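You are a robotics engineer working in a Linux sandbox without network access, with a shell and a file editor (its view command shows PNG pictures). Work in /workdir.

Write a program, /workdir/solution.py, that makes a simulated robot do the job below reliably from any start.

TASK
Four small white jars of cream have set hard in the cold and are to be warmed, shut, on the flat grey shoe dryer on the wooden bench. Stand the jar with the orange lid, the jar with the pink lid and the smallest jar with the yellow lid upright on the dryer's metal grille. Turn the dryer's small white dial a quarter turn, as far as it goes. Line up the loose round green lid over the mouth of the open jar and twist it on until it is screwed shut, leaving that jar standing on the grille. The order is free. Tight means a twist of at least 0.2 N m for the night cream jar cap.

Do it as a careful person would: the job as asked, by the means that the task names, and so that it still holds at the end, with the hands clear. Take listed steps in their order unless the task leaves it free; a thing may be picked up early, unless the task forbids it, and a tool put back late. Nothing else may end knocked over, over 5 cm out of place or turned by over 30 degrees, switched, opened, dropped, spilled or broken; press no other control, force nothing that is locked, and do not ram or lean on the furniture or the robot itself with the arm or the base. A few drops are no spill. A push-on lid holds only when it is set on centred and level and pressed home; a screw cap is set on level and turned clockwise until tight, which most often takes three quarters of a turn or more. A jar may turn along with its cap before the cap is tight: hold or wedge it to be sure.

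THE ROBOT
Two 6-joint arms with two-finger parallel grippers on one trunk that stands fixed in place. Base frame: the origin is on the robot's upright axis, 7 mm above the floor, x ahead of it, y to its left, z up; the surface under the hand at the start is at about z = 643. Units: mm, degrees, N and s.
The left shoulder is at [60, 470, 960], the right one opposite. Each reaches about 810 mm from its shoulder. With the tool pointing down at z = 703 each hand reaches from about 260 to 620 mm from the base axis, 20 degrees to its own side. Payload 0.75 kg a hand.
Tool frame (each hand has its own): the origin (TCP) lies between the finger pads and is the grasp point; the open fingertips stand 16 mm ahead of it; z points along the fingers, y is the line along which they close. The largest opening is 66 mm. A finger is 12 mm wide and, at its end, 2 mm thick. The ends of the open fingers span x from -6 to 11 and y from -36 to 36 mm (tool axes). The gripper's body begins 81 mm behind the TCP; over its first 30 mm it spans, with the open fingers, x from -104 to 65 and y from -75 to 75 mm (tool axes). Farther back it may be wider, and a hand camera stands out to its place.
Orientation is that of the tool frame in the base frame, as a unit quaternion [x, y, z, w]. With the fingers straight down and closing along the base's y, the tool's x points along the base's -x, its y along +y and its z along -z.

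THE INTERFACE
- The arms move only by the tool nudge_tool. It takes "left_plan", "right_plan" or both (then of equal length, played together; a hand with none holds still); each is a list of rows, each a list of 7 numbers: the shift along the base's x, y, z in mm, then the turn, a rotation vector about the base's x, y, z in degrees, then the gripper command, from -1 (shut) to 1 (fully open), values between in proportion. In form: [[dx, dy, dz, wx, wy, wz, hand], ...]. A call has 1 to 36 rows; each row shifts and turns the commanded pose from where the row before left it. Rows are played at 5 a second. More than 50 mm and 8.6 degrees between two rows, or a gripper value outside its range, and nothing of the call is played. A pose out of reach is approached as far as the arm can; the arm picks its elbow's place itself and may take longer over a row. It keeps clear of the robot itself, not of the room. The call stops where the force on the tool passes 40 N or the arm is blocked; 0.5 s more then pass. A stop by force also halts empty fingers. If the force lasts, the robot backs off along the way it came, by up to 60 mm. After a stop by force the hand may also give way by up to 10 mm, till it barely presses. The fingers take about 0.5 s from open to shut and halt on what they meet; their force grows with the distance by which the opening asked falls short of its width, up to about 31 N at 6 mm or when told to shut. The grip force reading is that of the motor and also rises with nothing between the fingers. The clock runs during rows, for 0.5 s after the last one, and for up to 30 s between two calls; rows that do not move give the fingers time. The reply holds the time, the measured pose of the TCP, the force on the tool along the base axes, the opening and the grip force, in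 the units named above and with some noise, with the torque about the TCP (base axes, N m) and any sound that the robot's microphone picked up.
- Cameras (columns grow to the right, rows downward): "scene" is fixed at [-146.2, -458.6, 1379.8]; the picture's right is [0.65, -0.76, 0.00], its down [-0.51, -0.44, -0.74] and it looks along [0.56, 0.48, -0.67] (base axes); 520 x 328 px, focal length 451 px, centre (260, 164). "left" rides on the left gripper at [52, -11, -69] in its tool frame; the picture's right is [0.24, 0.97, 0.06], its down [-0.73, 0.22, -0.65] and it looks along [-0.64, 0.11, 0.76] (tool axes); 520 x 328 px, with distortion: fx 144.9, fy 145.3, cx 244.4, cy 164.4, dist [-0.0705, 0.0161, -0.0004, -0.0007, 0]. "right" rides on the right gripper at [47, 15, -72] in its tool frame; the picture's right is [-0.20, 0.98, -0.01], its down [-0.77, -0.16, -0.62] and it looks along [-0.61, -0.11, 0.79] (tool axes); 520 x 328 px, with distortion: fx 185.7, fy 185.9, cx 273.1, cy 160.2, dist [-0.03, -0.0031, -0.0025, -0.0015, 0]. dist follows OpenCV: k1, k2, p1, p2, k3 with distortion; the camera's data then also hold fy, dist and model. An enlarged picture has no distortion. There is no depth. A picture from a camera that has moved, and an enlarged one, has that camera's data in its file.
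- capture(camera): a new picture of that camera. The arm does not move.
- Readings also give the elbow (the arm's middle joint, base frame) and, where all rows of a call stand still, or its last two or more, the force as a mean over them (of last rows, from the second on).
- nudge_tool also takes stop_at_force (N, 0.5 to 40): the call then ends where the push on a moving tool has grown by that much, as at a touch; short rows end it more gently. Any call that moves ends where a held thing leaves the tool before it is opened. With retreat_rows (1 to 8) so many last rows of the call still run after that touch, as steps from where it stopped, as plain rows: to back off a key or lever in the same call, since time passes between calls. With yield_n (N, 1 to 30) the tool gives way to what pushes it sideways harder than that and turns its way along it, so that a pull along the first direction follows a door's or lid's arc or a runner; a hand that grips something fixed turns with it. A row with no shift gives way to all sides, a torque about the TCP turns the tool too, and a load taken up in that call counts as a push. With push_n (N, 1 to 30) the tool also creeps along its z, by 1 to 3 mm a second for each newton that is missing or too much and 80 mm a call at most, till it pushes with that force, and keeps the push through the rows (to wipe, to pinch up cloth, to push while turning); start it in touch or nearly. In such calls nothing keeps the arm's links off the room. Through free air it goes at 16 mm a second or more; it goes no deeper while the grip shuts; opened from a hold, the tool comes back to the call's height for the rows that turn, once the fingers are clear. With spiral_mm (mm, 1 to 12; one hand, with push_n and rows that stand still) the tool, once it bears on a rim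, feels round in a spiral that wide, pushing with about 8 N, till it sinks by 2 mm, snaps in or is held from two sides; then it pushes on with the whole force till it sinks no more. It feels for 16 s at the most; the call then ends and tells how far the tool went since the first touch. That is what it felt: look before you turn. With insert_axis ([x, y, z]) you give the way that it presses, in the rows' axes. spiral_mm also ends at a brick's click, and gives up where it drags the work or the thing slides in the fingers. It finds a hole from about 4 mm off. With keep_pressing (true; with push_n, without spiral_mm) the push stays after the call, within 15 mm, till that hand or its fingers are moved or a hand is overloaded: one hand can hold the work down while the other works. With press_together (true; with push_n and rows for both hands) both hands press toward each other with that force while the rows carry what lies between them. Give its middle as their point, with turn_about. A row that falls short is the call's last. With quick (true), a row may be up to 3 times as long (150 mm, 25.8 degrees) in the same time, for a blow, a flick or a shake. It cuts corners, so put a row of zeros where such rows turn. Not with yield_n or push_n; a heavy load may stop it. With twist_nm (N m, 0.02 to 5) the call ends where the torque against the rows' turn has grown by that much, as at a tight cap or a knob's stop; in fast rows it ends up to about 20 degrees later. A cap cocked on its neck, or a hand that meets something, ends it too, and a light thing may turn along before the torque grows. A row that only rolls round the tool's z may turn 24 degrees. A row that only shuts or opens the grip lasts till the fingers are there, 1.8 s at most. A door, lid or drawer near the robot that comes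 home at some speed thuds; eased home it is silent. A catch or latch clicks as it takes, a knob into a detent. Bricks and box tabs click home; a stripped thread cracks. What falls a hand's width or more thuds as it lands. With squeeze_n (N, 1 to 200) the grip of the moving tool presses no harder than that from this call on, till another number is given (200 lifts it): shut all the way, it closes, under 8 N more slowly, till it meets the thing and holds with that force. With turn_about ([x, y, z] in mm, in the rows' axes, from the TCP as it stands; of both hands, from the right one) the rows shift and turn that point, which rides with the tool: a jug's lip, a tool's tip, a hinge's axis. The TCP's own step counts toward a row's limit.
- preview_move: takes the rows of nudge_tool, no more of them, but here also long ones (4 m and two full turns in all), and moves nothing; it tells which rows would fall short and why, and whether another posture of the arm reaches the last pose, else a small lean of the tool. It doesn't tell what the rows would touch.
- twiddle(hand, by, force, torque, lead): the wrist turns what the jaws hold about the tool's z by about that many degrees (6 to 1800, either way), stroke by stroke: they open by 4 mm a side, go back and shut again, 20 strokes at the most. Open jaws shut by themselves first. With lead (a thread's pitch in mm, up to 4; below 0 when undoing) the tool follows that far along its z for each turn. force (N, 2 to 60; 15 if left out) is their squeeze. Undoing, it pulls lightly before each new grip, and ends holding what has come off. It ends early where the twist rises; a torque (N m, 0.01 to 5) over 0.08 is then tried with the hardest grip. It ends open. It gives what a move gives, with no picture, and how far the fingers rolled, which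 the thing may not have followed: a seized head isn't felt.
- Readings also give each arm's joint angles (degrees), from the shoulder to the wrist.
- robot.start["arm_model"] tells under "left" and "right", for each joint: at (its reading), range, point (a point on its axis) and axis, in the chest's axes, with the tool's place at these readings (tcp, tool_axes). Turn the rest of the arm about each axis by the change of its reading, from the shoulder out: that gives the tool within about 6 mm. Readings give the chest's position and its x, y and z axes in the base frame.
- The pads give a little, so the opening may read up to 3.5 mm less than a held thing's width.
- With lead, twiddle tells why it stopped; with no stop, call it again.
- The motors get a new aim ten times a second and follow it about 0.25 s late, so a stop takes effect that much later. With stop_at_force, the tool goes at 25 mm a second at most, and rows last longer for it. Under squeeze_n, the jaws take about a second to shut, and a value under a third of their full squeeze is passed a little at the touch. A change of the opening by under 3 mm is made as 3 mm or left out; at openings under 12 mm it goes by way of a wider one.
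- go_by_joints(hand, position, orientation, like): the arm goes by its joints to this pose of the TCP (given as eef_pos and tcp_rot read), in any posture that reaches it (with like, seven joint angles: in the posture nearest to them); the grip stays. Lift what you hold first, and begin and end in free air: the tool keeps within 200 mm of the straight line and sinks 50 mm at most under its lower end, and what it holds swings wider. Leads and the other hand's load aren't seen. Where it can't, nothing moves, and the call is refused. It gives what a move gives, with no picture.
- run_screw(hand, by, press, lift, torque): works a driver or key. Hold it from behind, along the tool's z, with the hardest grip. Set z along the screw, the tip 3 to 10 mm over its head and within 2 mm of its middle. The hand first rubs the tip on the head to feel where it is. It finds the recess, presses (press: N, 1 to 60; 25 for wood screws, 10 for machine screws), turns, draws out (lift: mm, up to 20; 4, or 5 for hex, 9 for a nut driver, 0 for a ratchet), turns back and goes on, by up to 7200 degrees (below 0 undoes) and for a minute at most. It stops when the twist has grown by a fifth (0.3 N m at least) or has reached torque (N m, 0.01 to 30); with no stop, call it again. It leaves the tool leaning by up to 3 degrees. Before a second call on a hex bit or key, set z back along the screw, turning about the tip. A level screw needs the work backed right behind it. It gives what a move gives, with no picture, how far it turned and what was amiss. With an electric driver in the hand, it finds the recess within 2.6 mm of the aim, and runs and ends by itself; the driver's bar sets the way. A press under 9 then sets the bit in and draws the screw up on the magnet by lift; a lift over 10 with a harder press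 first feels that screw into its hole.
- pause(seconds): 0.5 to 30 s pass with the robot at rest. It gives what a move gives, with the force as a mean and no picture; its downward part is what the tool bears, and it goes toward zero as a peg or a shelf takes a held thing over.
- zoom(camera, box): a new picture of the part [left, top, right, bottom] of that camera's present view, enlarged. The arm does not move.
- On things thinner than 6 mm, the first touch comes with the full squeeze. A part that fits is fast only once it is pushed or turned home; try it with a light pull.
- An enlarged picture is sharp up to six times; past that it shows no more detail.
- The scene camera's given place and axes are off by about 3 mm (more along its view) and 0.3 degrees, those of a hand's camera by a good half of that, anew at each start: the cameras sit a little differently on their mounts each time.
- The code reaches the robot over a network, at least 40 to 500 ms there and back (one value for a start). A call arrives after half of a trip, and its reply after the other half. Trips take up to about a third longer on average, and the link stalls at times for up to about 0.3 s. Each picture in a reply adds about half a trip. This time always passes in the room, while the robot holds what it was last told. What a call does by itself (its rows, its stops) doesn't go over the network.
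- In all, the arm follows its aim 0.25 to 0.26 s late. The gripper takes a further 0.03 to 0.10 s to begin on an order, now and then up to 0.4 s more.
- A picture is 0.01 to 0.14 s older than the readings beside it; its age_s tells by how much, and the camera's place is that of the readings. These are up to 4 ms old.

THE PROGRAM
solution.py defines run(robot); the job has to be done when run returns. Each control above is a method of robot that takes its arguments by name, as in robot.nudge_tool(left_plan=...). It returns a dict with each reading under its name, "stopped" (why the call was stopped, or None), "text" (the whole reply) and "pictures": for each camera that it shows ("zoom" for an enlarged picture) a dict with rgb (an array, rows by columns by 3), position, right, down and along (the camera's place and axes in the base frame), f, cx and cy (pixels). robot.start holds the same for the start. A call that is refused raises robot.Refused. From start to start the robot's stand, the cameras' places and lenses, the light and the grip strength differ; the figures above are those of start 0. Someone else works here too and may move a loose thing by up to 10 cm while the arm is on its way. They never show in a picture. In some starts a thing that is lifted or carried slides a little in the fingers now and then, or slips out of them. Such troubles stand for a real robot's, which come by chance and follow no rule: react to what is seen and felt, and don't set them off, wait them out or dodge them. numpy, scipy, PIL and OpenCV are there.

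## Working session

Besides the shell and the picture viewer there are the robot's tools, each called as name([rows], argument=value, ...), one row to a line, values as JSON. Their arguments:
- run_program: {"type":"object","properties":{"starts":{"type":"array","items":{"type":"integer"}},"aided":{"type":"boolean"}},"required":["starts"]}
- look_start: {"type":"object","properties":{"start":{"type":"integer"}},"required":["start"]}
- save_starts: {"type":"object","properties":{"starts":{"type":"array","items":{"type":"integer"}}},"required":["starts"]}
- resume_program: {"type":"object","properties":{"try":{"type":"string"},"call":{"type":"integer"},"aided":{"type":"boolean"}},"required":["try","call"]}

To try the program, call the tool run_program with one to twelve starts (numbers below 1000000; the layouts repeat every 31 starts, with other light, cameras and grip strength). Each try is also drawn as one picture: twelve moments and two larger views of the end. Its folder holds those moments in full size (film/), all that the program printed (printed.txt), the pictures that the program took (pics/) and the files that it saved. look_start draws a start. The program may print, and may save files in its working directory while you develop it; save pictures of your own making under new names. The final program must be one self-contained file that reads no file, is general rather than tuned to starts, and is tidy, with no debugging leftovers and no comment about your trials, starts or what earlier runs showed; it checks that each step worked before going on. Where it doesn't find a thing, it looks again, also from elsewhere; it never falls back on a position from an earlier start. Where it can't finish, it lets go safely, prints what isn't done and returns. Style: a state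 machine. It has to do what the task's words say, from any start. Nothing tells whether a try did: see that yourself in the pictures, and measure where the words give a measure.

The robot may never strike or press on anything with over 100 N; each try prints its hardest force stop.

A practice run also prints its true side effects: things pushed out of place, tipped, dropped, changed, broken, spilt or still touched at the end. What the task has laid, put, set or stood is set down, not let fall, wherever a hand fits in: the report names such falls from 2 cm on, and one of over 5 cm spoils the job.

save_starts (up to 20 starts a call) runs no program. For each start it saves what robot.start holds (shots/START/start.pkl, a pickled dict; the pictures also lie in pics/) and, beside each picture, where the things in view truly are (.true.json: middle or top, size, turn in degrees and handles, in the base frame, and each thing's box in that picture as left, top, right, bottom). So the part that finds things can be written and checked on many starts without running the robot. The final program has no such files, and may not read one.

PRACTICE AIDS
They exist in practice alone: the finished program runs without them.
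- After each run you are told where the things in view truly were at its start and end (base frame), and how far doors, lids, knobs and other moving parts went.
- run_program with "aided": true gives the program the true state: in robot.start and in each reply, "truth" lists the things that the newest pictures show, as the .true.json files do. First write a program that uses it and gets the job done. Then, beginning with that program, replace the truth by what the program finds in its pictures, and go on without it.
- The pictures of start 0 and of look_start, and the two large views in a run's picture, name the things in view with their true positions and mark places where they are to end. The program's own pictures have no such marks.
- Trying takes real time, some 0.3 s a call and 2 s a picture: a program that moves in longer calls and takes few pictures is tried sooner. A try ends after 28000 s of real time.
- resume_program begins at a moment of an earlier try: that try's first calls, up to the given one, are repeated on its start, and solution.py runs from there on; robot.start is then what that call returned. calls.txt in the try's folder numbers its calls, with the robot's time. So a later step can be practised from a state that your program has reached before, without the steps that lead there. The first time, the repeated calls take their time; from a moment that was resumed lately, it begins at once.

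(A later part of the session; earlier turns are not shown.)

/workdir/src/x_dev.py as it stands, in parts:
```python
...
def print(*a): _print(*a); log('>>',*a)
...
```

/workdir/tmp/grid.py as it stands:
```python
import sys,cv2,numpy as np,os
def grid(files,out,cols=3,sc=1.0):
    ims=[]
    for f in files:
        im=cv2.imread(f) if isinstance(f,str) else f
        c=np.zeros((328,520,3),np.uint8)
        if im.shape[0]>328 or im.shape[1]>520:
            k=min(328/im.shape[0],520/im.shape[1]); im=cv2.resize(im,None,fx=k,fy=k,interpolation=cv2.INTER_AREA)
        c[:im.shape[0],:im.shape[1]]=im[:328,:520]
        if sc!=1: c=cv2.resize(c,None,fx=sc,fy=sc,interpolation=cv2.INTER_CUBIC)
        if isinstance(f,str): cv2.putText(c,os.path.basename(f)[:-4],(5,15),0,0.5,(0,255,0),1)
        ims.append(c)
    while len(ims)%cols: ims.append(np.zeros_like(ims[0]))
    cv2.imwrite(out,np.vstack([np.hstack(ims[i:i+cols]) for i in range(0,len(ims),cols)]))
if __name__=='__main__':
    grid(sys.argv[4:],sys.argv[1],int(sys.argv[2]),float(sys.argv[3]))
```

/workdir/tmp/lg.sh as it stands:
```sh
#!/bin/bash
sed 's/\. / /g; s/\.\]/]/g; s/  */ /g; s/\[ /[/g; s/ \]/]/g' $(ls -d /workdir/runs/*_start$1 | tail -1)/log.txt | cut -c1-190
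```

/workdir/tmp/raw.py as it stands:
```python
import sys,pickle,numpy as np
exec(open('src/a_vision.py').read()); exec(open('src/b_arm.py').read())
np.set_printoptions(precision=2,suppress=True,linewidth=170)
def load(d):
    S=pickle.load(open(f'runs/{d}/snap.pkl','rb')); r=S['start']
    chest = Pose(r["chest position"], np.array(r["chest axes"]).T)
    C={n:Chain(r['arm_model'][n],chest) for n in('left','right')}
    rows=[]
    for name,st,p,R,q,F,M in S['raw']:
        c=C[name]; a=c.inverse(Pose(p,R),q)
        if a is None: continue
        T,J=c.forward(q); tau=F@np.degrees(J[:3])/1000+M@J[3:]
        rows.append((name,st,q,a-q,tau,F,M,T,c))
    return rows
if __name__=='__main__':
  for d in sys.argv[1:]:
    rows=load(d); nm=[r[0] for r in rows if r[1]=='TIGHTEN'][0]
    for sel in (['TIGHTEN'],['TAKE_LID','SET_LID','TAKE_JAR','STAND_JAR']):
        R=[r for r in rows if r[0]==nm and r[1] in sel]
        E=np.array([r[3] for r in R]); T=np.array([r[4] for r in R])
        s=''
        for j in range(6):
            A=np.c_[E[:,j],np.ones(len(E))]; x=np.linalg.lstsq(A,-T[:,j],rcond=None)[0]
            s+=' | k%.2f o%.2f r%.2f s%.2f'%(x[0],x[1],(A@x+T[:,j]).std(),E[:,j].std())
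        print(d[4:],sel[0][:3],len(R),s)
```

```bash
cd /workdir && bash tmp/lg.sh 20 | grep -vE 'correct|measure' | sed 's/ cap \[[^]]*\]//; s/ F \[[^]]*\] tw/ tw/' | awk '/true tilt/{print p $0; p=""; next} {if(p)print p; p=$0}'
```

```text
 plan right [-85 -96 77] lean 0 q [40 45 77 -4 58 -151] gap 61.0 true tilt [-0.1 -0.3] read [-0.2 -0.1] lid in tool [3.7 0.2 18.4] F [-5 2 5] M 0.22 0.37
 bear 10 [-86 -99 58] tw 0.00 jar [-88 -97] t0 rel 94 true tilt [-0.3 -0.3] read [-0.3 -0.2] lid in tool [5.5 -1.1 15.4] F [15 -7 -2] M 0.04 -0.37
 bear 20 [-86 -99 58] tw -0.02 [-0 0.1 -0.1] jar [-88 -98] t0 rel 94 true tilt [-0.3 -0.3] read [-0.2 -0.2] lid in tool [4.8 -1.3 15.4] F [14 -6 -12] M 0.19 -0.30
 bear 30 [-86 -100 58] tw -0.22 [-0.1 0.2 -0.3] jar [-88 -98] t0 rel 94 true tilt [-0.2 -0.2] read [-0.1 -0.2] lid in tool [5.1 -1.5 15.4] F [-1 2 -18] M 0.89 0.58
 bear 32 [-86 -100 57] tw -0.21 [-0.1 0.2 -0.4] jar [-88 -98] t0 rel 93 true tilt [-0.2 -0.2] read [-0.1 -0.2] lid in tool [5.3 -1.6 15.3] F [12 -6 -26] M 0.85 0.47
 bear 32 [-86 -101 57] tw -0.06 [0 0.2 -0.2] jar [-87 -99] t0 rel 104 true tilt [-0.4 -0.2] read [-0.2 -0.3] lid in tool [4.8 -0.7 14.9] F [17 -10 -31] M 0.73 -0.02
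 bear 32 [-86 -101 57] tw -0.00 [0.2 0.1 -0.5] jar [-87 -100] t0 rel 115 true tilt [-0.3 0] read [-0.2 -0.1] lid in tool [5.2 -1.4 14.9] F [15 -16 -29] M 0.58 0.05
 bear 32 [-86 -103 57] tw 0.14 [0.3 0.2 -0.3] jar [-86 -101] t0 rel 123 true tilt [-0.3 -0.1] read [-0.3 -0.2] lid in tool [5.4 -1 14.9] F [6 -12 -30] M 0.86 0.07
 bear 32 [-85 -103 57] tw 0.25 [0.3 0.1 -0.5] jar [-86 -101] t0 rel 132 true tilt [-0.1 0.1] read [-0.2 -0] lid in tool [5.5 -2.4 14.9] F [6 -19 -31] M 0.16 -0.18
 bear 32 [-84 -104 57] tw 0.23 [0.3 0 -0.5] jar [-84 -102] t0 rel 132 true tilt [-0.1 0.5] read [-0.3 0.1] lid in tool [5.6 -2 14.8] F [-1 -7 -30] M 0.83 -0.12
 bear 32 [-83 -104 57] tw 0.23 [0.4 -0.3 -0.5] jar [-82 -103] t0 rel 133 true tilt [-0 0.8] read [-0.2 0.4] lid in tool [5.5 -1.4 14.8] F [-2 -9 -30] M 0.65 -0.21
 bear 0 [-83 -104 57] tw 0.08 jar [-82 -103] t0 rel 133
 bear -5 [-82 -101 59] tw -0.03 jar [-82 -102] t0 rel 132
 plan right [-85 -102 75] lean 0 q [40 44 78 -4 57 -61] gap 59.0 true tilt [-0.1 0] read [-0.1 0.1] lid in tool [3.9 0.1 18.3] F [8 14 -5] M -0.37 0.28
 bear 10 [-83 -101 57] tw -0.02 jar [-82 -102] t0 rel 132 true tilt [0.1 -0.2] read [0.2 -0.1] lid in tool [3.9 0.7 14.8] F [-3 -6 -5] M -0.37 0.24
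 bear 20 [-82 -101 57] tw -0.07 [-0 0 -0.2] jar [-82 -102] t0 rel 132 true tilt [0.2 -0.3] read [0.3 -0.2] lid in tool [4 0.7 14.7] F [-8 -15 -14] M -0.41 0.22
 bear 30 [-82 -102 57] tw -0.02 [-0 -0 -0.2] jar [-82 -103] t0 rel 132 true tilt [0.2 -0.1] read [0.2 -0.1] lid in tool [3.5 1.2 14.7] F [-3 -10 -21] M 0.05 -0.14
 bear 32 [-82 -102 57] tw -0.14 [-0 -0 -0.1] jar [-82 -103] t0 rel 132 true tilt [0.2 -0.1] read [0.1 -0] lid in tool [3.2 1 14.7] F [-5 -13 -28] M -0.20 0.05
 bear 32 [-81 -102 57] tw 0.24 [-0 -0.2 0.1] jar [-81 -104] t0 rel 132 true tilt [0.1 0.2] read [0.1 0.2] lid in tool [8.3 0.9 14.7] F [-5 -8 -29] M 0.21 -0.35
 bear 32 [-81 -103 57] tw 0.19 [0.1 -0.5 0.3] jar [-81 -105] t0 rel 132 true tilt [0.1 0.4] read [0.2 0.4] lid in tool [3.2 1 14.9] F [-0 -2 -30] M 0.15 -0.34
 bear 32 [-81 -105 57] tw 0.25 [0.1 -0.4 0.3] jar [-81 -106] t0 rel 133 true tilt [0.1 0.5] read [0.2 0.4] lid in tool [4 0.7 14.9] F [5 0 -32] M 0.10 -0.36
 bear 32 [-81 -106 57] tw 0.28 [0.1 -0.4 0.4] jar [-82 -107] t0 rel 132 true tilt [0.2 0.6] read [0.2 0.4] lid in tool [3.9 0.9 14.9] F [3 -1 -33] M -0.22 -0.25
 bear 32 [-82 -107 57] tw 0.20 [0.1 -0.4 0.5] jar [-83 -108] t0 rel 132 true tilt [0.2 0.6] read [0.3 0.4] lid in tool [3.7 1 14.8] F [5 -2 -33] M -0.28 -0.26
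 bear 32 [-83 -108 57] tw 0.27 [0.1 -0 0.7] jar [-84 -109] t0 rel 133 true tilt [0.1 0.7] read [0.1 0.6] lid in tool [3.6 1.2 14.9] F [13 -3 -33] M -0.28 -0.24
 bear 0 [-83 -107 57] tw 0.05 jar [-85 -109] t0 rel 132
 bear -5 [-86 -103 58] tw -0.06 jar [-86 -107] t0 rel 132
 plan right [-86 -100 74] lean 0 q [40 45 77 -3 58 27] gap 58.0 true tilt [0 -0.1] read [0.2 -0.2] lid in tool [3.1 0.5 17.8] F [-5 1 -5] M 0.30 0.36
 bear 10 [-86 -108 58] tw 0.04 jar [-86 -107] t0 rel 132 true tilt [-0.3 0.1] read [-0 -0.1] lid in tool [1.4 0.5 15.9] F [-6 2 -8] M 0.37 0.48
 bear 20 [-86 -108 58] tw -0.04 [0 -0.1 0.1] jar [-86 -107] t0 rel 132 true tilt [0.1 -0] read [0.1 -0.1] lid in tool [1.4 0.2 15.4] F [-9 4 -13] M 0.32 0.29
 bear 30 [-86 -109 58] tw -0.08 [0 -0.1 -0.3] jar [-86 -107] t0 rel 132 true tilt [0.1 -0.3] read [-0 -0.2] lid in tool [1.1 0.1 14.9] F [-13 5 -23] M 0.30 0.33
 bear 32 [-86 -109 58] tw -0.04 [-0 0.1 -0.3] jar [-86 -107] t0 rel 133 true tilt [0 -0.3] read [-0.1 -0.1] lid in tool [0.9 0.2 15] F [-11 4 -28] M 0.24 -0.15
 bear 32 [-84 -108 57] tw 0.19 [-0.1 -0.3 -0.2] jar [-84 -107] t0 rel 133 true tilt [0.1 -0.3] read [0.2 -0.2] lid in tool [1.4 -0.1 14.9] F [-12 5 -30] M -0.20 0.07
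 bear 32 [-84 -109 58] tw 0.12 [-0.2 -0 0.6] jar [-83 -108] t0 rel 132 true tilt [0.3 0.3] read [0.6 0.4] lid in tool [1.2 -0.4 14.8] F [-2 -3 -30] M -0.27 0.05
 bear 32 [-86 -111 57] tw 0.27 [-0 0.3 0.4] jar [-85 -110] t0 rel 133 true tilt [0.2 0.6] read [0.4 0.4] lid in tool [1.6 0.3 15] F [-3 1 -33] M -0.52 0.05
 bear 32 [-89 -112 57] tw 0.29 [0.2 0.5 0.5] jar [-88 -110] t0 rel 132 true tilt [0 0.8] read [0.5 0.5] lid in tool [1.4 0.3 15.2] F [-4 6 -33] M 0.21 0.25
 bear 32 [-90 -112 57] tw 0.22 [0.2 0.8 0.3] jar [-89 -110] t0 rel 132 true tilt [0.4 1] read [0.4 0.7] lid in tool [1.2 0.3 15.6] F [1 -9 -29] M -0.20 0.04
 bear 32 [-92 -112 57] tw 0.12 [0.3 0.7 0.4] jar [-90 -110] t0 rel 132 true tilt [0.5 0.7] read [0.5 0.5] lid in tool [0.7 -0 15.3] F [2 4 -30] M 0.05 0.17
 bear 0 [-92 -111 58] tw -0.05 jar [-91 -110] t1 rel 133
 bear -5 [-91 -106 59] tw -0.00 jar [-90 -108] t0 rel 133
```

```bash
cd /workdir && cat > tmp/raw3.py <<'E'
from raw import *
np.set_printoptions(precision=1)
for d in sys.argv[1:]:
  R=load(d); last={}
  for i,r in enumerate(R):
    if r[0] in last and np.abs(r[3]-last[r[0]])[[0,3,4,5]].max()>1.8 or i%50==0: print(d[4:],i,r[0],r[1],r[2].round(),r[3])
    last[r[0]]=r[3]
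E
python3 tmp/raw3.py 021_start10 021_start36 | head -50; bash tmp/lg.sh 10 | sed -n '1,/== SCREW/p' | cut -c1-120 | grep -v correct
```

```text
start10 0 left SURVEY [48. 23. 79. -0. 79. 48.] [-0.3 -2.1  2.   0.1 -1.6 -0.7]
start10 50 right SET_LID [20. 46. 72.  4. 61. 19.] [ 0.2 -2.6  0.1 -0.1 -0.7  0.1]
start10 100 right SET_LID [ 30.  39.  90.   5.  27. -92.] [ 0.2  0.2  0.6 -0.2 -1.7  0.5]
start10 150 right TAKE_LID [21. 46. 71.  4. 62.  9.] [ 0.1  0.3  0.1  0.1 -0.9  0.2]
start10 200 right TIGHTEN [  30.   53.   59.    5.   67. -151.] [ 0.  -2.6  0.9 -0.  -0.9  0.2]
start10 226 right TIGHTEN [ 31.  52.  61.   2.  67. -15.] [-1.9  4.7  3.8  3.5 -3.2 -0.8]
start10 227 right TIGHTEN [31. 53. 60.  0. 68.  1.] [-2.6  6.8  5.6  5.7 -4.5 -1.9]
start10 228 right TIGHTEN [32. 53. 60. -0. 69. 16.] [-3.1  7.7  6.7  7.4 -6.7 -2.7]
start10 229 right TIGHTEN [31. 54. 58. -0. 71. 32.] [-3.3  7.5  8.8  8.5 -9.4 -3.4]
start10 230 right TIGHTEN [31. 55. 56. -0. 73. 33.] [ -3.3   3.9  10.3   8.4 -11.3  -4.7]
start10 235 right PUT_BACK [ 30.  24. 109.  -5.  24.  11.] [ -4.2   4.4   5.7  20.8  -7.3 -21.1]
start10 236 right PUT_BACK [29. 31. 99. 11. 26. -9.] [ -3.7   6.7   3.3  18.2  -2.3 -18.6]
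start10 237 right PUT_BACK [ 29.  31.  97.  12.  31. -10.] [ -3.3   6.4   3.7  14.4  -2.6 -14.7]
start10 248 right PUT_BACK [35. 51. 64.  8. 42. -5.] [-2.4  4.1  4.4 10.1 -2.8 -8.6]
start10 250 right PUT_BACK [36. 52. 65.  4. 41. -1.] [-2.4  4.4  4.7  9.9 -3.6 -7.8]
start10 274 right STAND_JAR [-5. 34. 82.  6. 66. -4.] [-5.3  3.7  3.3  5.3 -3.9 -5.9]
start10 290 right TAKE_JAR [  7.  41.  79.  14.  46. -18.] [-4.3  3.5  3.5  7.7 -1.8 -8.3]
start10 291 right TAKE_JAR [ -7.  37.  90.  24.  32. -38.] [-4.6  5.5 -0.   7.8  1.3 -9.6]
start10 300 right TAKE_JAR [-4. 42. 80.  3. 41. -1.] [-4.9  7.3 -0.1  9.8 -1.4 -9.8]
start10 301 right TAKE_JAR [-4. 42. 81.  4. 38. -0.] [ -5.4   7.3   0.5  12.   -1.5 -12.3]
start10 302 right TAKE_JAR [-5. 46. 83.  6. 31. -1.] [ -5.6   8.4  -1.3  13.7  -0.3 -15.1]
start10 318 right STAND_JAR [-4. 48. 69.  8. 45. -4.] [-4.7  3.1  1.4  9.7 -1.  -9.8]
start10 339 right TAKE_JAR [30. 49. 65.  4. 38. -2.] [ -2.7   0.1   7.6  12.2  -4.6 -10.6]
start10 340 right TAKE_JAR [45. 45. 74. -2. 25.  5.] [ -2.    0.4   7.3  18.3  -5.2 -16.2]
start10 341 right TAKE_JAR [46. 45. 75.  2. 24.  1.] [ -1.9   2.5   6.5  19.9  -4.5 -18.3]
start10 342 right TAKE_JAR [46. 49. 76.  0. 18.  2.] [ -1.9   4.8   4.3  24.2  -3.3 -22.3]
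start10 343 right TAKE_JAR [46. 51. 75.  3. 18.  0.] [ -2.1   5.1   3.   25.7  -1.8 -24.4]
start10 344 right TAKE_JAR [46. 52. 74.  8. 19. -6.] [ -2.2   4.9   3.2  22.4  -1.5 -20.7]
start10 350 right TAKE_JAR [46. 65. 57.  5. 23. -2.] [ -2.1   4.8   2.1  17.6  -1.4 -15.7]
start10 354 right STAND_JAR [46. 55. 52.  8. 39. -5.] [ -1.9  -2.7  10.2  12.2  -4.8 -10.1]
start10 356 right STAND_JAR [35. 49. 63.  9. 34. -9.] [ -2.7  -1.5   8.6  13.7  -3.5 -12.2]
start10 361 right STAND_JAR [ 25.  53.  65.  16.  29. -21.] [ -2.6   4.7   3.   12.5  -0.1 -11.8]
start10 370 right TURN_DIAL [ 17.  40.  77.  21.  45. -50.] [-2.4  2.4  4.3  2.5 -0.8 -3.8]
start10 371 right TURN_DIAL [  9.  35.  84.  10.  62. -66.] [-1.6  4.2  3.4 -2.7 -2.6  1. ]
start10 380 right TURN_DIAL [13. 44. 76. -6. 64. 48.] [-0.  -0.   0.1 -0.  -0.  -0.1]
start10 382 right TURN_DIAL [ 10.  37.  81.   6.  63. -62.] [ 0.4 -2.8  2.4 -1.2 -2.8  0.6]
start10 384 right FINISH [  5.  15.  99.   4.  65. -40.] [ 0.4 -2.2  1.8 -1.5 -1.4  1.3]
start36 0 left SURVEY [ -4. -22. 129.  -0.  73.  10.] [-0.7 -1.  -0.2  0.  -0.1 -0.6]
start36 31 left SET_LID [-22.  14. 140.   1.   6.  90.] [-0.5  0.5  0.4  7.1 -1.2 -7.9]
start36 34 left SET_LID [-22.  15. 137.   6.   7.  84.] [-0.5  0.2 -0.3  4.1 -0.7 -4.6]
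start36 35 left SET_LID [-22.  17. 131.   3.  17.  87.] [-0.3  0.2 -0.5  2.  -0.2 -2.5]
start36 36 left SET_LID [-22.  20. 125.   3.  28.  88.] [-0.2  0.3 -0.8  0.3  0.2 -0.7]
start36 50 left SCREW [ -22.   25.  118.    1.   40. -150.] [-0.1 -0.1  0.2 -0.2 -1.  -0.4]
start36 100 left TAKE_JAR [ -32.   51.   76.  -34.   34. -117.] [-0.4  0.1  0.3 -1.6 -1.7  1.4]
start36 150 left TURN_DIAL [ 8. 43. 77. -0. 61. 61.] [-0.1 -0.4  0.9  0.2 -0.9 -0.5]
== SURVEY call 0 t 0 cpu 0
 noted open[-80 -94]e0 green[90 -96]e0 orange[306 -135]e3 yellow[309 -15]e2 pink[-195 -120]e3
== FIND_LID call 11 t 11.0 cpu 1
== BRING_NEAR call 11 t 11.0 cpu 1
 plan right [25 -71 103] lean 8 q [28 48 63 0 61 -0] gap 56.0
 agree -0.76 [-22.8 -0.2 -1.9]
 agree 1.69 [-2.8 0.3 -1.9]
 agree -0.61 [17.2 0.9 -1.9]
 plan right [-83 -91 52] lean 16 q [36 55 62 5 45 -2] gap 34.0
 measure open [-80.3 -94.3 54] err [0 0 0]
 measure open [-80.3 -94.3 54] err [0 0 0]
 shut 50.6 grip 31.2
 load [4.1 0 -4.2] [-16.1 -0.1 -54.7] w 50.6 err [0.1 0.2 0.3]
 plan right [-3 -102 61] lean 16 q [30 44 81 6 37 -3] gap 43.0
 load [4.1 0 -4.2] [-16.1 -0.1 -54.7] w 50.6 err [0.2 0 -0.4]
 measure open [-1.7 -105 54] err [0 0 0]
== TAKE_LID call 42 t 44.2 cpu 2
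 plan right [90 -93 26] lean 0 q [20 52 71 5 56 18] gap 10.0
 measure green [90.1 -95.1 10.6] err [0.4 0.1 -1.7]
 measure green [90.4 -94.3 11.1] err [0.7 0.8 -1.1]
 shut 54.5 grip 31.4
 load [4.1 -0.1 4] [-0.2 -0.4 -57] w 54.5 err [0.8 1 -1.2]
== SET_LID call 63 t 64.7 cpu 2
 measure open [-1.7 -105 54] err [0 0 0]
 load [3.7 -0.2 4.8] [-0.2 -0.4 -57] w 54.5 err [2.2 -1.7 -1.3]
 hook miss [-0.8 0.1 -0.6] F [-14 -8 3] jar [-5 -102] cap [-4 -105 63] t22 rel 236
 hook miss [0.9 0.3 -0.9] F [-17 -9 4] jar [-5 -99] cap [-3 -100 62] t15 rel 237
 hook miss [0.1 0.5 -0.9] F [-18 -9 3] jar [-4 -98] cap [-2 -97 60] t8 rel 237
 hook miss [-0.2 0.7 0.5] F [-21 -11 4] jar [-4 -97] cap [-2 -96 60] t3 rel 237
 hook miss [0.5 0.8 1.7] F [-21 -11 5] jar [-4 -96] cap [-2 -95 60] t1 rel 237
 bear 5 [-6 -98 52] F [-0 1 7] tw -0.02 jar [-4 -96] cap [-2 -94 60] t1 rel 237
 bear 10 [-6 -97 52] F [-10 -4 8] tw -0.00 jar [-4 -96] cap [-2 -94 60] t1 rel 237
 load [3.6 -0.4 4.6] [-0.2 -0.4 -57] w 54.5 err [0.2 -1.1 -0.9]
>> SET_LID: the lid has not gone over the neck
== RECOVER call 87 t 90.5 cpu 2
 load [3.6 -0.4 4.6] [-0.2 -0.4 -57] w 54.5 err [0.2 -1.2 -0.8]
 plan right [90 -91 26] lean 0 q [21 52 71 5 56 18] gap 9.0
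 load [4.1 0 4.1] [-0.2 -0.4 -57] w 54.5 err [0.3 0.8 -0.3]
 measure green [90 -94.3 10.7] err [0.3 0.9 -1.5]
== FIND_LID call 101 t 108.7 cpu 3
== BRING_NEAR call 101 t 108.7 cpu 3
== TAKE_LID call 101 t 108.7 cpu 3
 plan right [89 -91 24] lean 0 q [21 52 71 5 55 9] gap 8.0
 measure green [89.8 -95.2 9.7] err [0.1 0 -2.5]
 measure green [90 -94.5 10.6] err [0.2 0.7 -1.7]
 shut 55.2 grip 30.4
 load [3.7 -0.3 5.9] [-0.2 0.2 -57] w 55.2 err [0.4 1.4 -2]
== SET_LID call 121 t 127.1 cpu 3
 measure open [-3.4 -95.9 54] err [0 0 0]
 load [3.4 -0.1 5.7] [-0.2 0.2 -57] w 55.2 err [1.7 -1.7 -1.9]
 hook miss [1.6 -0.4 3.3] F [-15 -8 4] jar [-6 -91] cap [-3 -93 68] t23 rel 246
 hook miss [0.9 -0.6 -0.4] F [-16 -8 3] jar [-5 -89] cap [-2 -90 63] t15 rel 248
 hook miss [0.1 1 0.4] F [-18 -10 4] jar [-5 -88] cap [-3 -88 62] t8 rel 248
 hook miss [-0 1.5 0.5] F [-22 -12 5] jar [-5 -87] cap [-4 -86 61] t3 rel 248
 hook miss [-0.2 1.6 0.8] F [-21 -12 5] jar [-5 -87] cap [-3 -86 60] t1 rel 248
 bear 5 [-8 -89 52] F [-18 -9 6] tw 0.01 jar [-5 -87] cap [-3 -86 60] t1 rel 249
 bear 10 [-8 -89 52] F [6 5 10] tw 0.01 jar [-5 -87] cap [-2 -86 60] t0 rel 249
 load [3.3 -0.3 5.3] [-0.2 0.2 -57] w 55.2 err [-0.5 -0.6 -1]
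>> SET_LID: the lid has not gone over the neck
== RECOVER call 144 t 151.8 cpu 4
 load [3.3 -0.3 5.4] [-0.2 0.2 -57] w 55.2 err [-0.4 -0.6 -1]
 plan right [90 -91 26] lean 0 q [21 52 71 5 55 17] gap 10.0
 load [3.8 -0 5] [-0.2 0.2 -57] w 55.2 err [0.2 0.2 -1.1]
 measure green [90.1 -95.1 10.4] err [1.4 0.1 -1.8]
== FIND_LID call 159 t 171.2 cpu 4
== BRING_NEAR call 159 t 171.2 cpu 4
 plan right [-5 -93 52] lean 8 q [30 51 68 4 50 -1] gap 34.0
 measure open [-2.2 -91 54] err [0 0 0]
 measure open [-2.2 -91 54] err [0 0 0]
 shut 50.9 grip 31.1
 load [0.4 0 -5.1] [-7.2 0.1 -56.5] w 50.9 err [0.3 1.3 0.3]
 plan right [-1 -106 59] lean 7 q [30 48 72 5 51 -2] gap 42.0
 load [0.4 0 -5.1] [-7.2 0.1 -56.5] w 50.9 err [0.4 -0.7 1]
 measure open [-0.7 -106 54] err [0 0 0]
== TAKE_LID call 190 t 202.9 cpu 4
 plan right [89 -92 24] lean 0 q [21 52 71 5 56 8] gap 8.0
 measure green [89.4 -94.5 10.1] err [0.7 0.6 -2.2]
 measure green [89.7 -94 11] err [0.9 1.2 -1.3]
 shut 54.7 grip 31.5
 load [4.2 -0.2 5.4] [-0.1 -0.2 -57] w 54.7 err [1 1.1 -1.2]
== SET_LID call 208 t 219.6 cpu 5
 measure open [-0.7 -106 54] err [0 0 0]
 load [3.7 -0 5.4] [-0.1 -0.2 -57] w 54.7 err [2 -1.3 -1.9]
 hook miss [-0.4 -2.1 0.3] F [-15 -8 4] jar [-2 -103] cap [0 -105 65] t22 rel 255
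 hook miss [0 1.6 -1] F [-16 -10 4] jar [-4 -101] cap [-3 -101 62] t15 rel 255
 hook miss [0.3 0.8 -0.4] F [-18 -10 3] jar [-2 -99] cap [-1 -98 61] t8 rel 258
 hook miss [-0.5 0.4 -0.9] F [-20 -11 3] jar [-1 -98] cap [-0 -96 60] t4 rel 259
 hook miss [0.1 0.5 0.2] F [-22 -11 4] jar [-1 -97] cap [-0 -95 60] t1 rel 259
 bear 5 [-5 -99 50] F [4 3 5] tw -0.05 jar [-0 -97] cap [1 -95 58] t1 rel 259
 bear 10 [-5 -100 47] F [-14 -7 6] tw -0.03 jar [2 -96] cap [1 -96 55] t2 rel 259
 load [3.3 -0.2 5.1] [-3.2 0.1 -56.9] w 54.7 err [-0.4 -1.3 -0.8]
== SCREW call 232 t 245.3 cpu 5
```

```bash
cd /workdir && bash tmp/lg.sh 10 | sed -n '/== TIGHTEN/,/== PUT_BACK/p' | cut -c1-130; grep -n -i -E 'stop|back|overload' runs/021_start10/calls.txt | head; sed -n 270,273p runs/021_start10/calls.txt | cut -c1-200; for s in 18 36; do bash tmp/lg.sh $s | grep -E 'noted|>>' | head -8; done; grep -E 'noted' runs/021_start20/log.txt | head -5
```

```text
== TIGHTEN call 243 t 264.1 cpu 5
 plan right [0 -101 76] lean 0 q [30 52 60 4 66 -151] gap 60.0
 correct [-0.2 -0.2 -0.6] [-0.3 -0.3 -0.5]
 measure greenJ [-5.8 -100.3 56.6] err [-0.4 -1.5 -1.7]
 measure greenJ [-4.6 -99.2 57.5] err [0.8 -0.3 -0.7]
 bear 10 [-4 -100 57] F [-11 -6 5] tw -0.02 jar [-5 -99] cap [-5 -99 52] t0 rel 103
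 bear 20 [-4 -100 57] F [-6 -4 15] tw 0.05 [0 -0.1 0.1] jar [-5 -99] cap [-5 -99 52] t0 rel 103
 bear 30 [-4 -100 57] F [20 12 26] tw 0.11 [0 -0.1 -0.2] jar [-5 -99] cap [-5 -99 52] t0 rel 103
 STOP call 263 stopped in row 5 (right hand): the force on the tool passed its limit at 40 N (the readings are from after the stop
>> TIGHTEN: stopped in row 5 (right hand): the force on the tool passed its limit at 40 N (the readings are from after the stop); 
== RECOVER call 263 t 294.4 cpu 5
== FIND_LID call 265 t 297.7 cpu 5
== TIGHTEN call 265 t 297.7 cpu 5
 plan right [-5 -103 74] lean 0 q [30 53 59 5 66 -152] gap 58.0
 correct [0.2 0.4 0.3] [0 0.1 0.1]
 measure greenJ [2.1 -101.6 55.2] err [0.6 -0.5 -3.1]
 measure greenJ [1.6 -101.6 57.6] err [0.1 -0.5 -0.6]
 bear 10 [2 -104 57] F [9 4 8] tw 0.01 jar [1 -101] cap [1 -101 52] t0 rel 117
 bear 20 [2 -104 57] F [13 6 15] tw 0.06 [-0 0.1 -0.1] jar [1 -101] cap [1 -101 52] t0 rel 117
 bear 30 [2 -104 57] F [9 5 20] tw 0.08 [-0.1 0.2 -0.2] jar [1 -101] cap [1 -101 52] t0 rel 117
 bear 32 [2 -104 56] F [24 14 27] tw 0.19 [0.2 -0.3 -0.6] jar [1 -101] cap [1 -101 52] t0 rel 130
 bear 32 [3 -106 56] F [2 1 28] tw 0.20 [0.4 -0.4 -0.4] jar [2 -103] cap [2 -103 51] t0 rel 142
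 bear 32 [1 -110 56] F [-0 2 29] tw 0.32 [0.7 -0.4 0.1] jar [3 -104] cap [3 -104 51] t0 rel 148
 bear 32 [0 -112 56] F [-8 -1 30] tw 0.40 [1 -0.5 0.7] jar [5 -106] cap [5 -106 51] t0 rel 151
 bear 32 [0 -113 56] F [-14 -3 32] tw 0.45 [1 -0.6 1] jar [8 -107] cap [8 -107 51] t0 rel 155
 bear 32 [2 -113 56] F [-10 0 34] tw 0.47 [0.9 -0.8 0.9] jar [11 -109] cap [11 -109 51] t0 rel 156
 bear 32 [3 -112 55] F [-21 -6 33] tw 0.46 [0.8 -0.9 1] jar [13 -112] cap [13 -112 51] t0 rel 157
 bear 32 [5 -112 55] F [-20 -8 34] tw 0.36 [0.5 -0.9 1.7] jar [15 -114] cap [15 -114 51] t0 rel 157
 bear 32 [5 -112 59] F [-10 -6 1] tw -0.01 [1 -2.6 2.1] jar [15 -114] cap [15 -114 51] t0 rel 157
 bear 32 [6 -116 54] F [14 8 16] tw 0.15 [1.6 -4.1 2.9] jar [17 -118] cap [17 -118 51] t0 rel 157
 bear 32 [7 -119 53] F [-4 -5 24] tw 0.25 [1.7 -4.7 4.4] jar [18 -125] cap [18 -125 51] t0 rel 157
 bear 32 [7 -119 52] F [-11 -10 27] tw 0.33 [1.6 -4.7 6.1] jar [18 -129] cap [18 -129 51] t0 rel 157
 bear 0 [5 -116 52] F [-18 -12 17] tw 0.01 jar [16 -127] cap [16 -127 52] t1 rel 157
 bear -5 [-0 -111 54] F [-20 -13 4] tw -0.02 jar [12 -122] cap [12 -122 51] t0 rel 157
 correct [0.9 -0.4 1.8] [-0 -0.4 -0.7]
 measure greenJ [13.4 -122.7 55.4] err [1.7 -0.2 -1.8]
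>> the lid took a twist of 0.33 N m
== PUT_BACK call 297 t 343.4 cpu 6
270 303.0 s nudge_tool
271 304.0 s nudge_tool
272 304.1 s zoom
273 305.1 s nudge_tool
 noted open[-80 -95]e0 green[99 -96]e8 pink[-201 -120]e3 yellow[-189 135]e523 orange[321 -114]e13
>> the lid took a twist of 0.31 N m
>> TAKE_JAR: there is no clear way to bring a hand there
>> TAKE_JAR: there is no clear way to bring a hand there
>> TAKE_JAR: there is no clear way to bring a hand there
>> TAKE_JAR: there is no clear way to bring a hand there
>> TAKE_JAR: there is no clear way to bring a hand there
>> RECOVER: a pose is out of reach
 noted open[-79 -95]e0 green[90 -96]e2 pink[-186 -108]e3 orange[306 -126]e5 yellow[-171 195]eNone
>> the lid took a twist of 0.37 N m
 noted pink[-186 -108]e3 greenJ[-86 -94]e1 orange[63 -24]e2 yellow[-246 99]e554
 noted pink[-186 -108]e3 greenJ[-86 -94]e1 orange[63 -24]e2
 noted pink[-186 -108]e3 greenJ[-86 -94]e1 orange[63 -24]e2 yellow[294 -18]e2
>> TAKE_JAR: there is no clear way to bring a hand there
>> TAKE_JAR: there is no clear way to bring a hand there
>> TAKE_JAR: there is no clear way to bring a hand there
  noted open[-80. -95.]e0 green[ 90. -96.]e1 pink[ 291. -123.]e490 yellow[-201.  153.]e532
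  noted pink[ 291. -123.]e490 yellow[-201.  153.]e532 greenJ[ -94. -117.]e5
  noted pink[ 291. -123.]e490 yellow[-201.  153.]e532 greenJ[ -94. -117.]e5
  noted pink[ 291. -123.]e490 yellow[-201.  153.]e532 greenJ[ -94. -117.]e5
  noted pink[ 291. -123.]e490 yellow[-201.  153.]e532 greenJ[ -94. -117.]e5
```

```bash
cd /workdir && python3 tmp/grid.py tmp/g.png 2 1.0 $(for s in 20 18 36 13; do ls runs/021_start$s/pics/*zoom.png | head -1; done); python3 -c "
import cv2;print(cv2.imread('tmp/g.png').shape)"; ls tmp | tr '\n' ' '; ls shots | wc -l
```

```text
(656, 1040, 3)
a_vision_old.py b_arm_old.py c_job_old.py col.pkl col.py dbg.py e1.py e2.py e3.py e4.py e5.py ed.py ev1.pkl ev1.py ev2.py fake.py fing.py fing2.py g.png grid.py he.py kin.py lay.py ld.py lg.sh m0.png m1.png m2.png main.py mk.sh ml.png mont.py mr.png p.py pl.py q.py r.py raw.py raw2.py raw3.py reach2.py rect.py rs.sh show.py sil.py stiff.py t1.py t2.py t3.py t4.py t5.py t6.py tab.py tab2.py twohand_keep.py x1.py x2.py x_dev_old.py yaw.py 40
```

View /workdir/tmp/g.png

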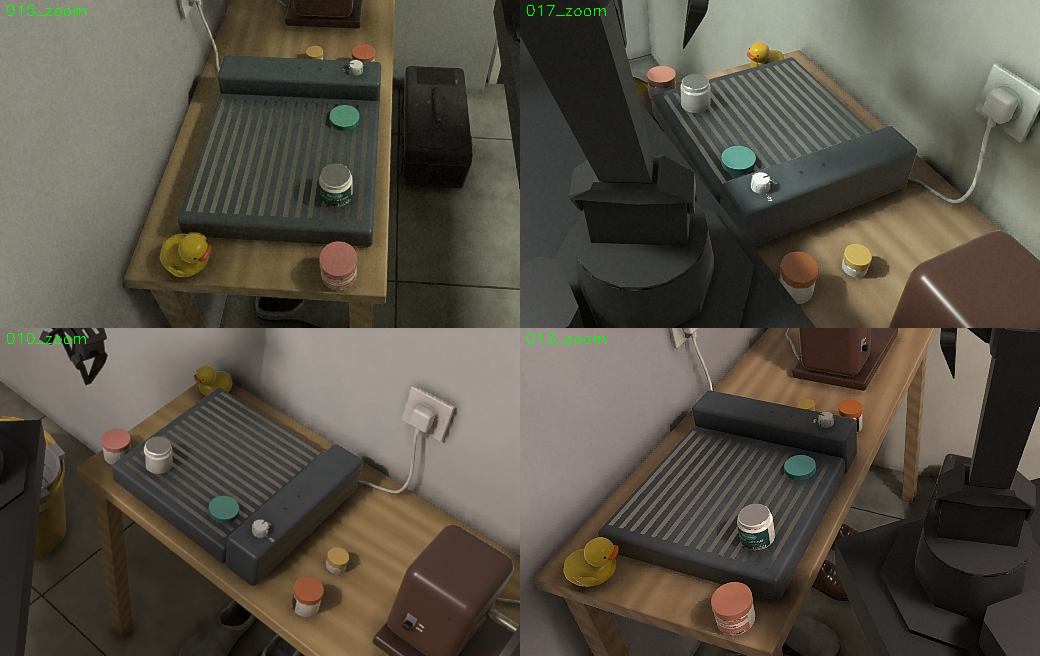

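```bash
cd /workdir && cat tmp/show.py; python3 tmp/show.py spot runs/020_start0 runs/020_start6 runs/021_start1[038] runs/021_start20 runs/021_start36; python3 -c "
import cv2;print(cv2.imread('tmp/g.png').shape)"
```

```text
import sys,pickle,cv2,glob
sys.path.insert(0,'tmp')
from grid import grid
tag=sys.argv[1]; ims=[]
for d in sys.argv[2:]:
    for e in pickle.load(open(d+'/data.pkl','rb')):
        if tag=='all' or e['tag']==tag: ims.append(e['pic']['rgb'][...,::-1].copy())
print(len(ims)); grid(ims[:12],'tmp/g.png',3)
25
(1312, 1560, 3)
```

View /workdir/tmp/g.png

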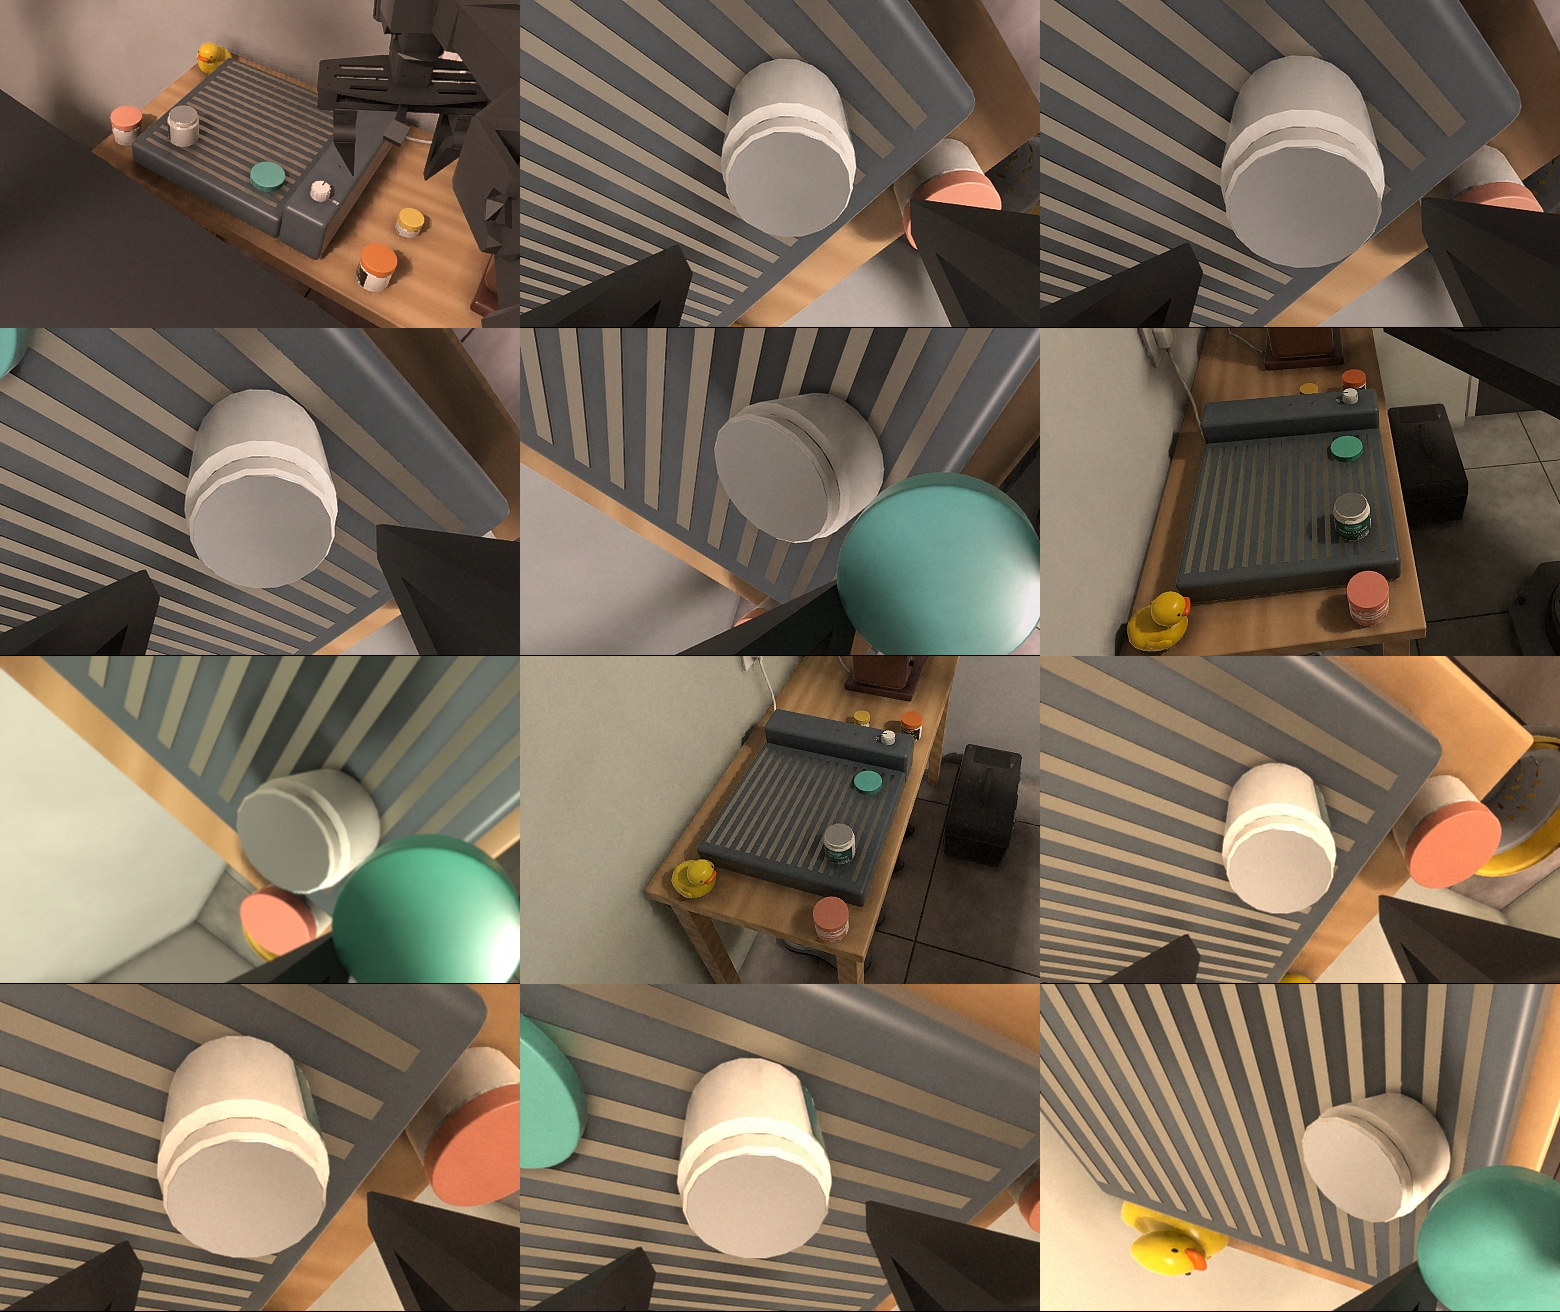

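```bash
cd /workdir && cat > tmp/show2.py <<'E'
import sys,pickle,cv2,glob,numpy as np
sys.path.insert(0,'tmp')
tag=sys.argv[1]; ims=[]
for d in sys.argv[2:]:
    for e in pickle.load(open(d+'/data.pkl','rb')):
        if e['tag']==tag: ims.append(cv2.resize(e['pic']['rgb'][...,::-1],(260,164),interpolation=cv2.INTER_AREA))
print(len(ims)); ims=ims[:24]; ims+=[ims[0]*0]*(-len(ims)%6)
cv2.imwrite('tmp/g.png',np.vstack([np.hstack(ims[i:i+6]) for i in range(0,len(ims),6)]))
E
python3 tmp/show2.py dial runs/020_start* runs/021_start*
```

```text
18
```

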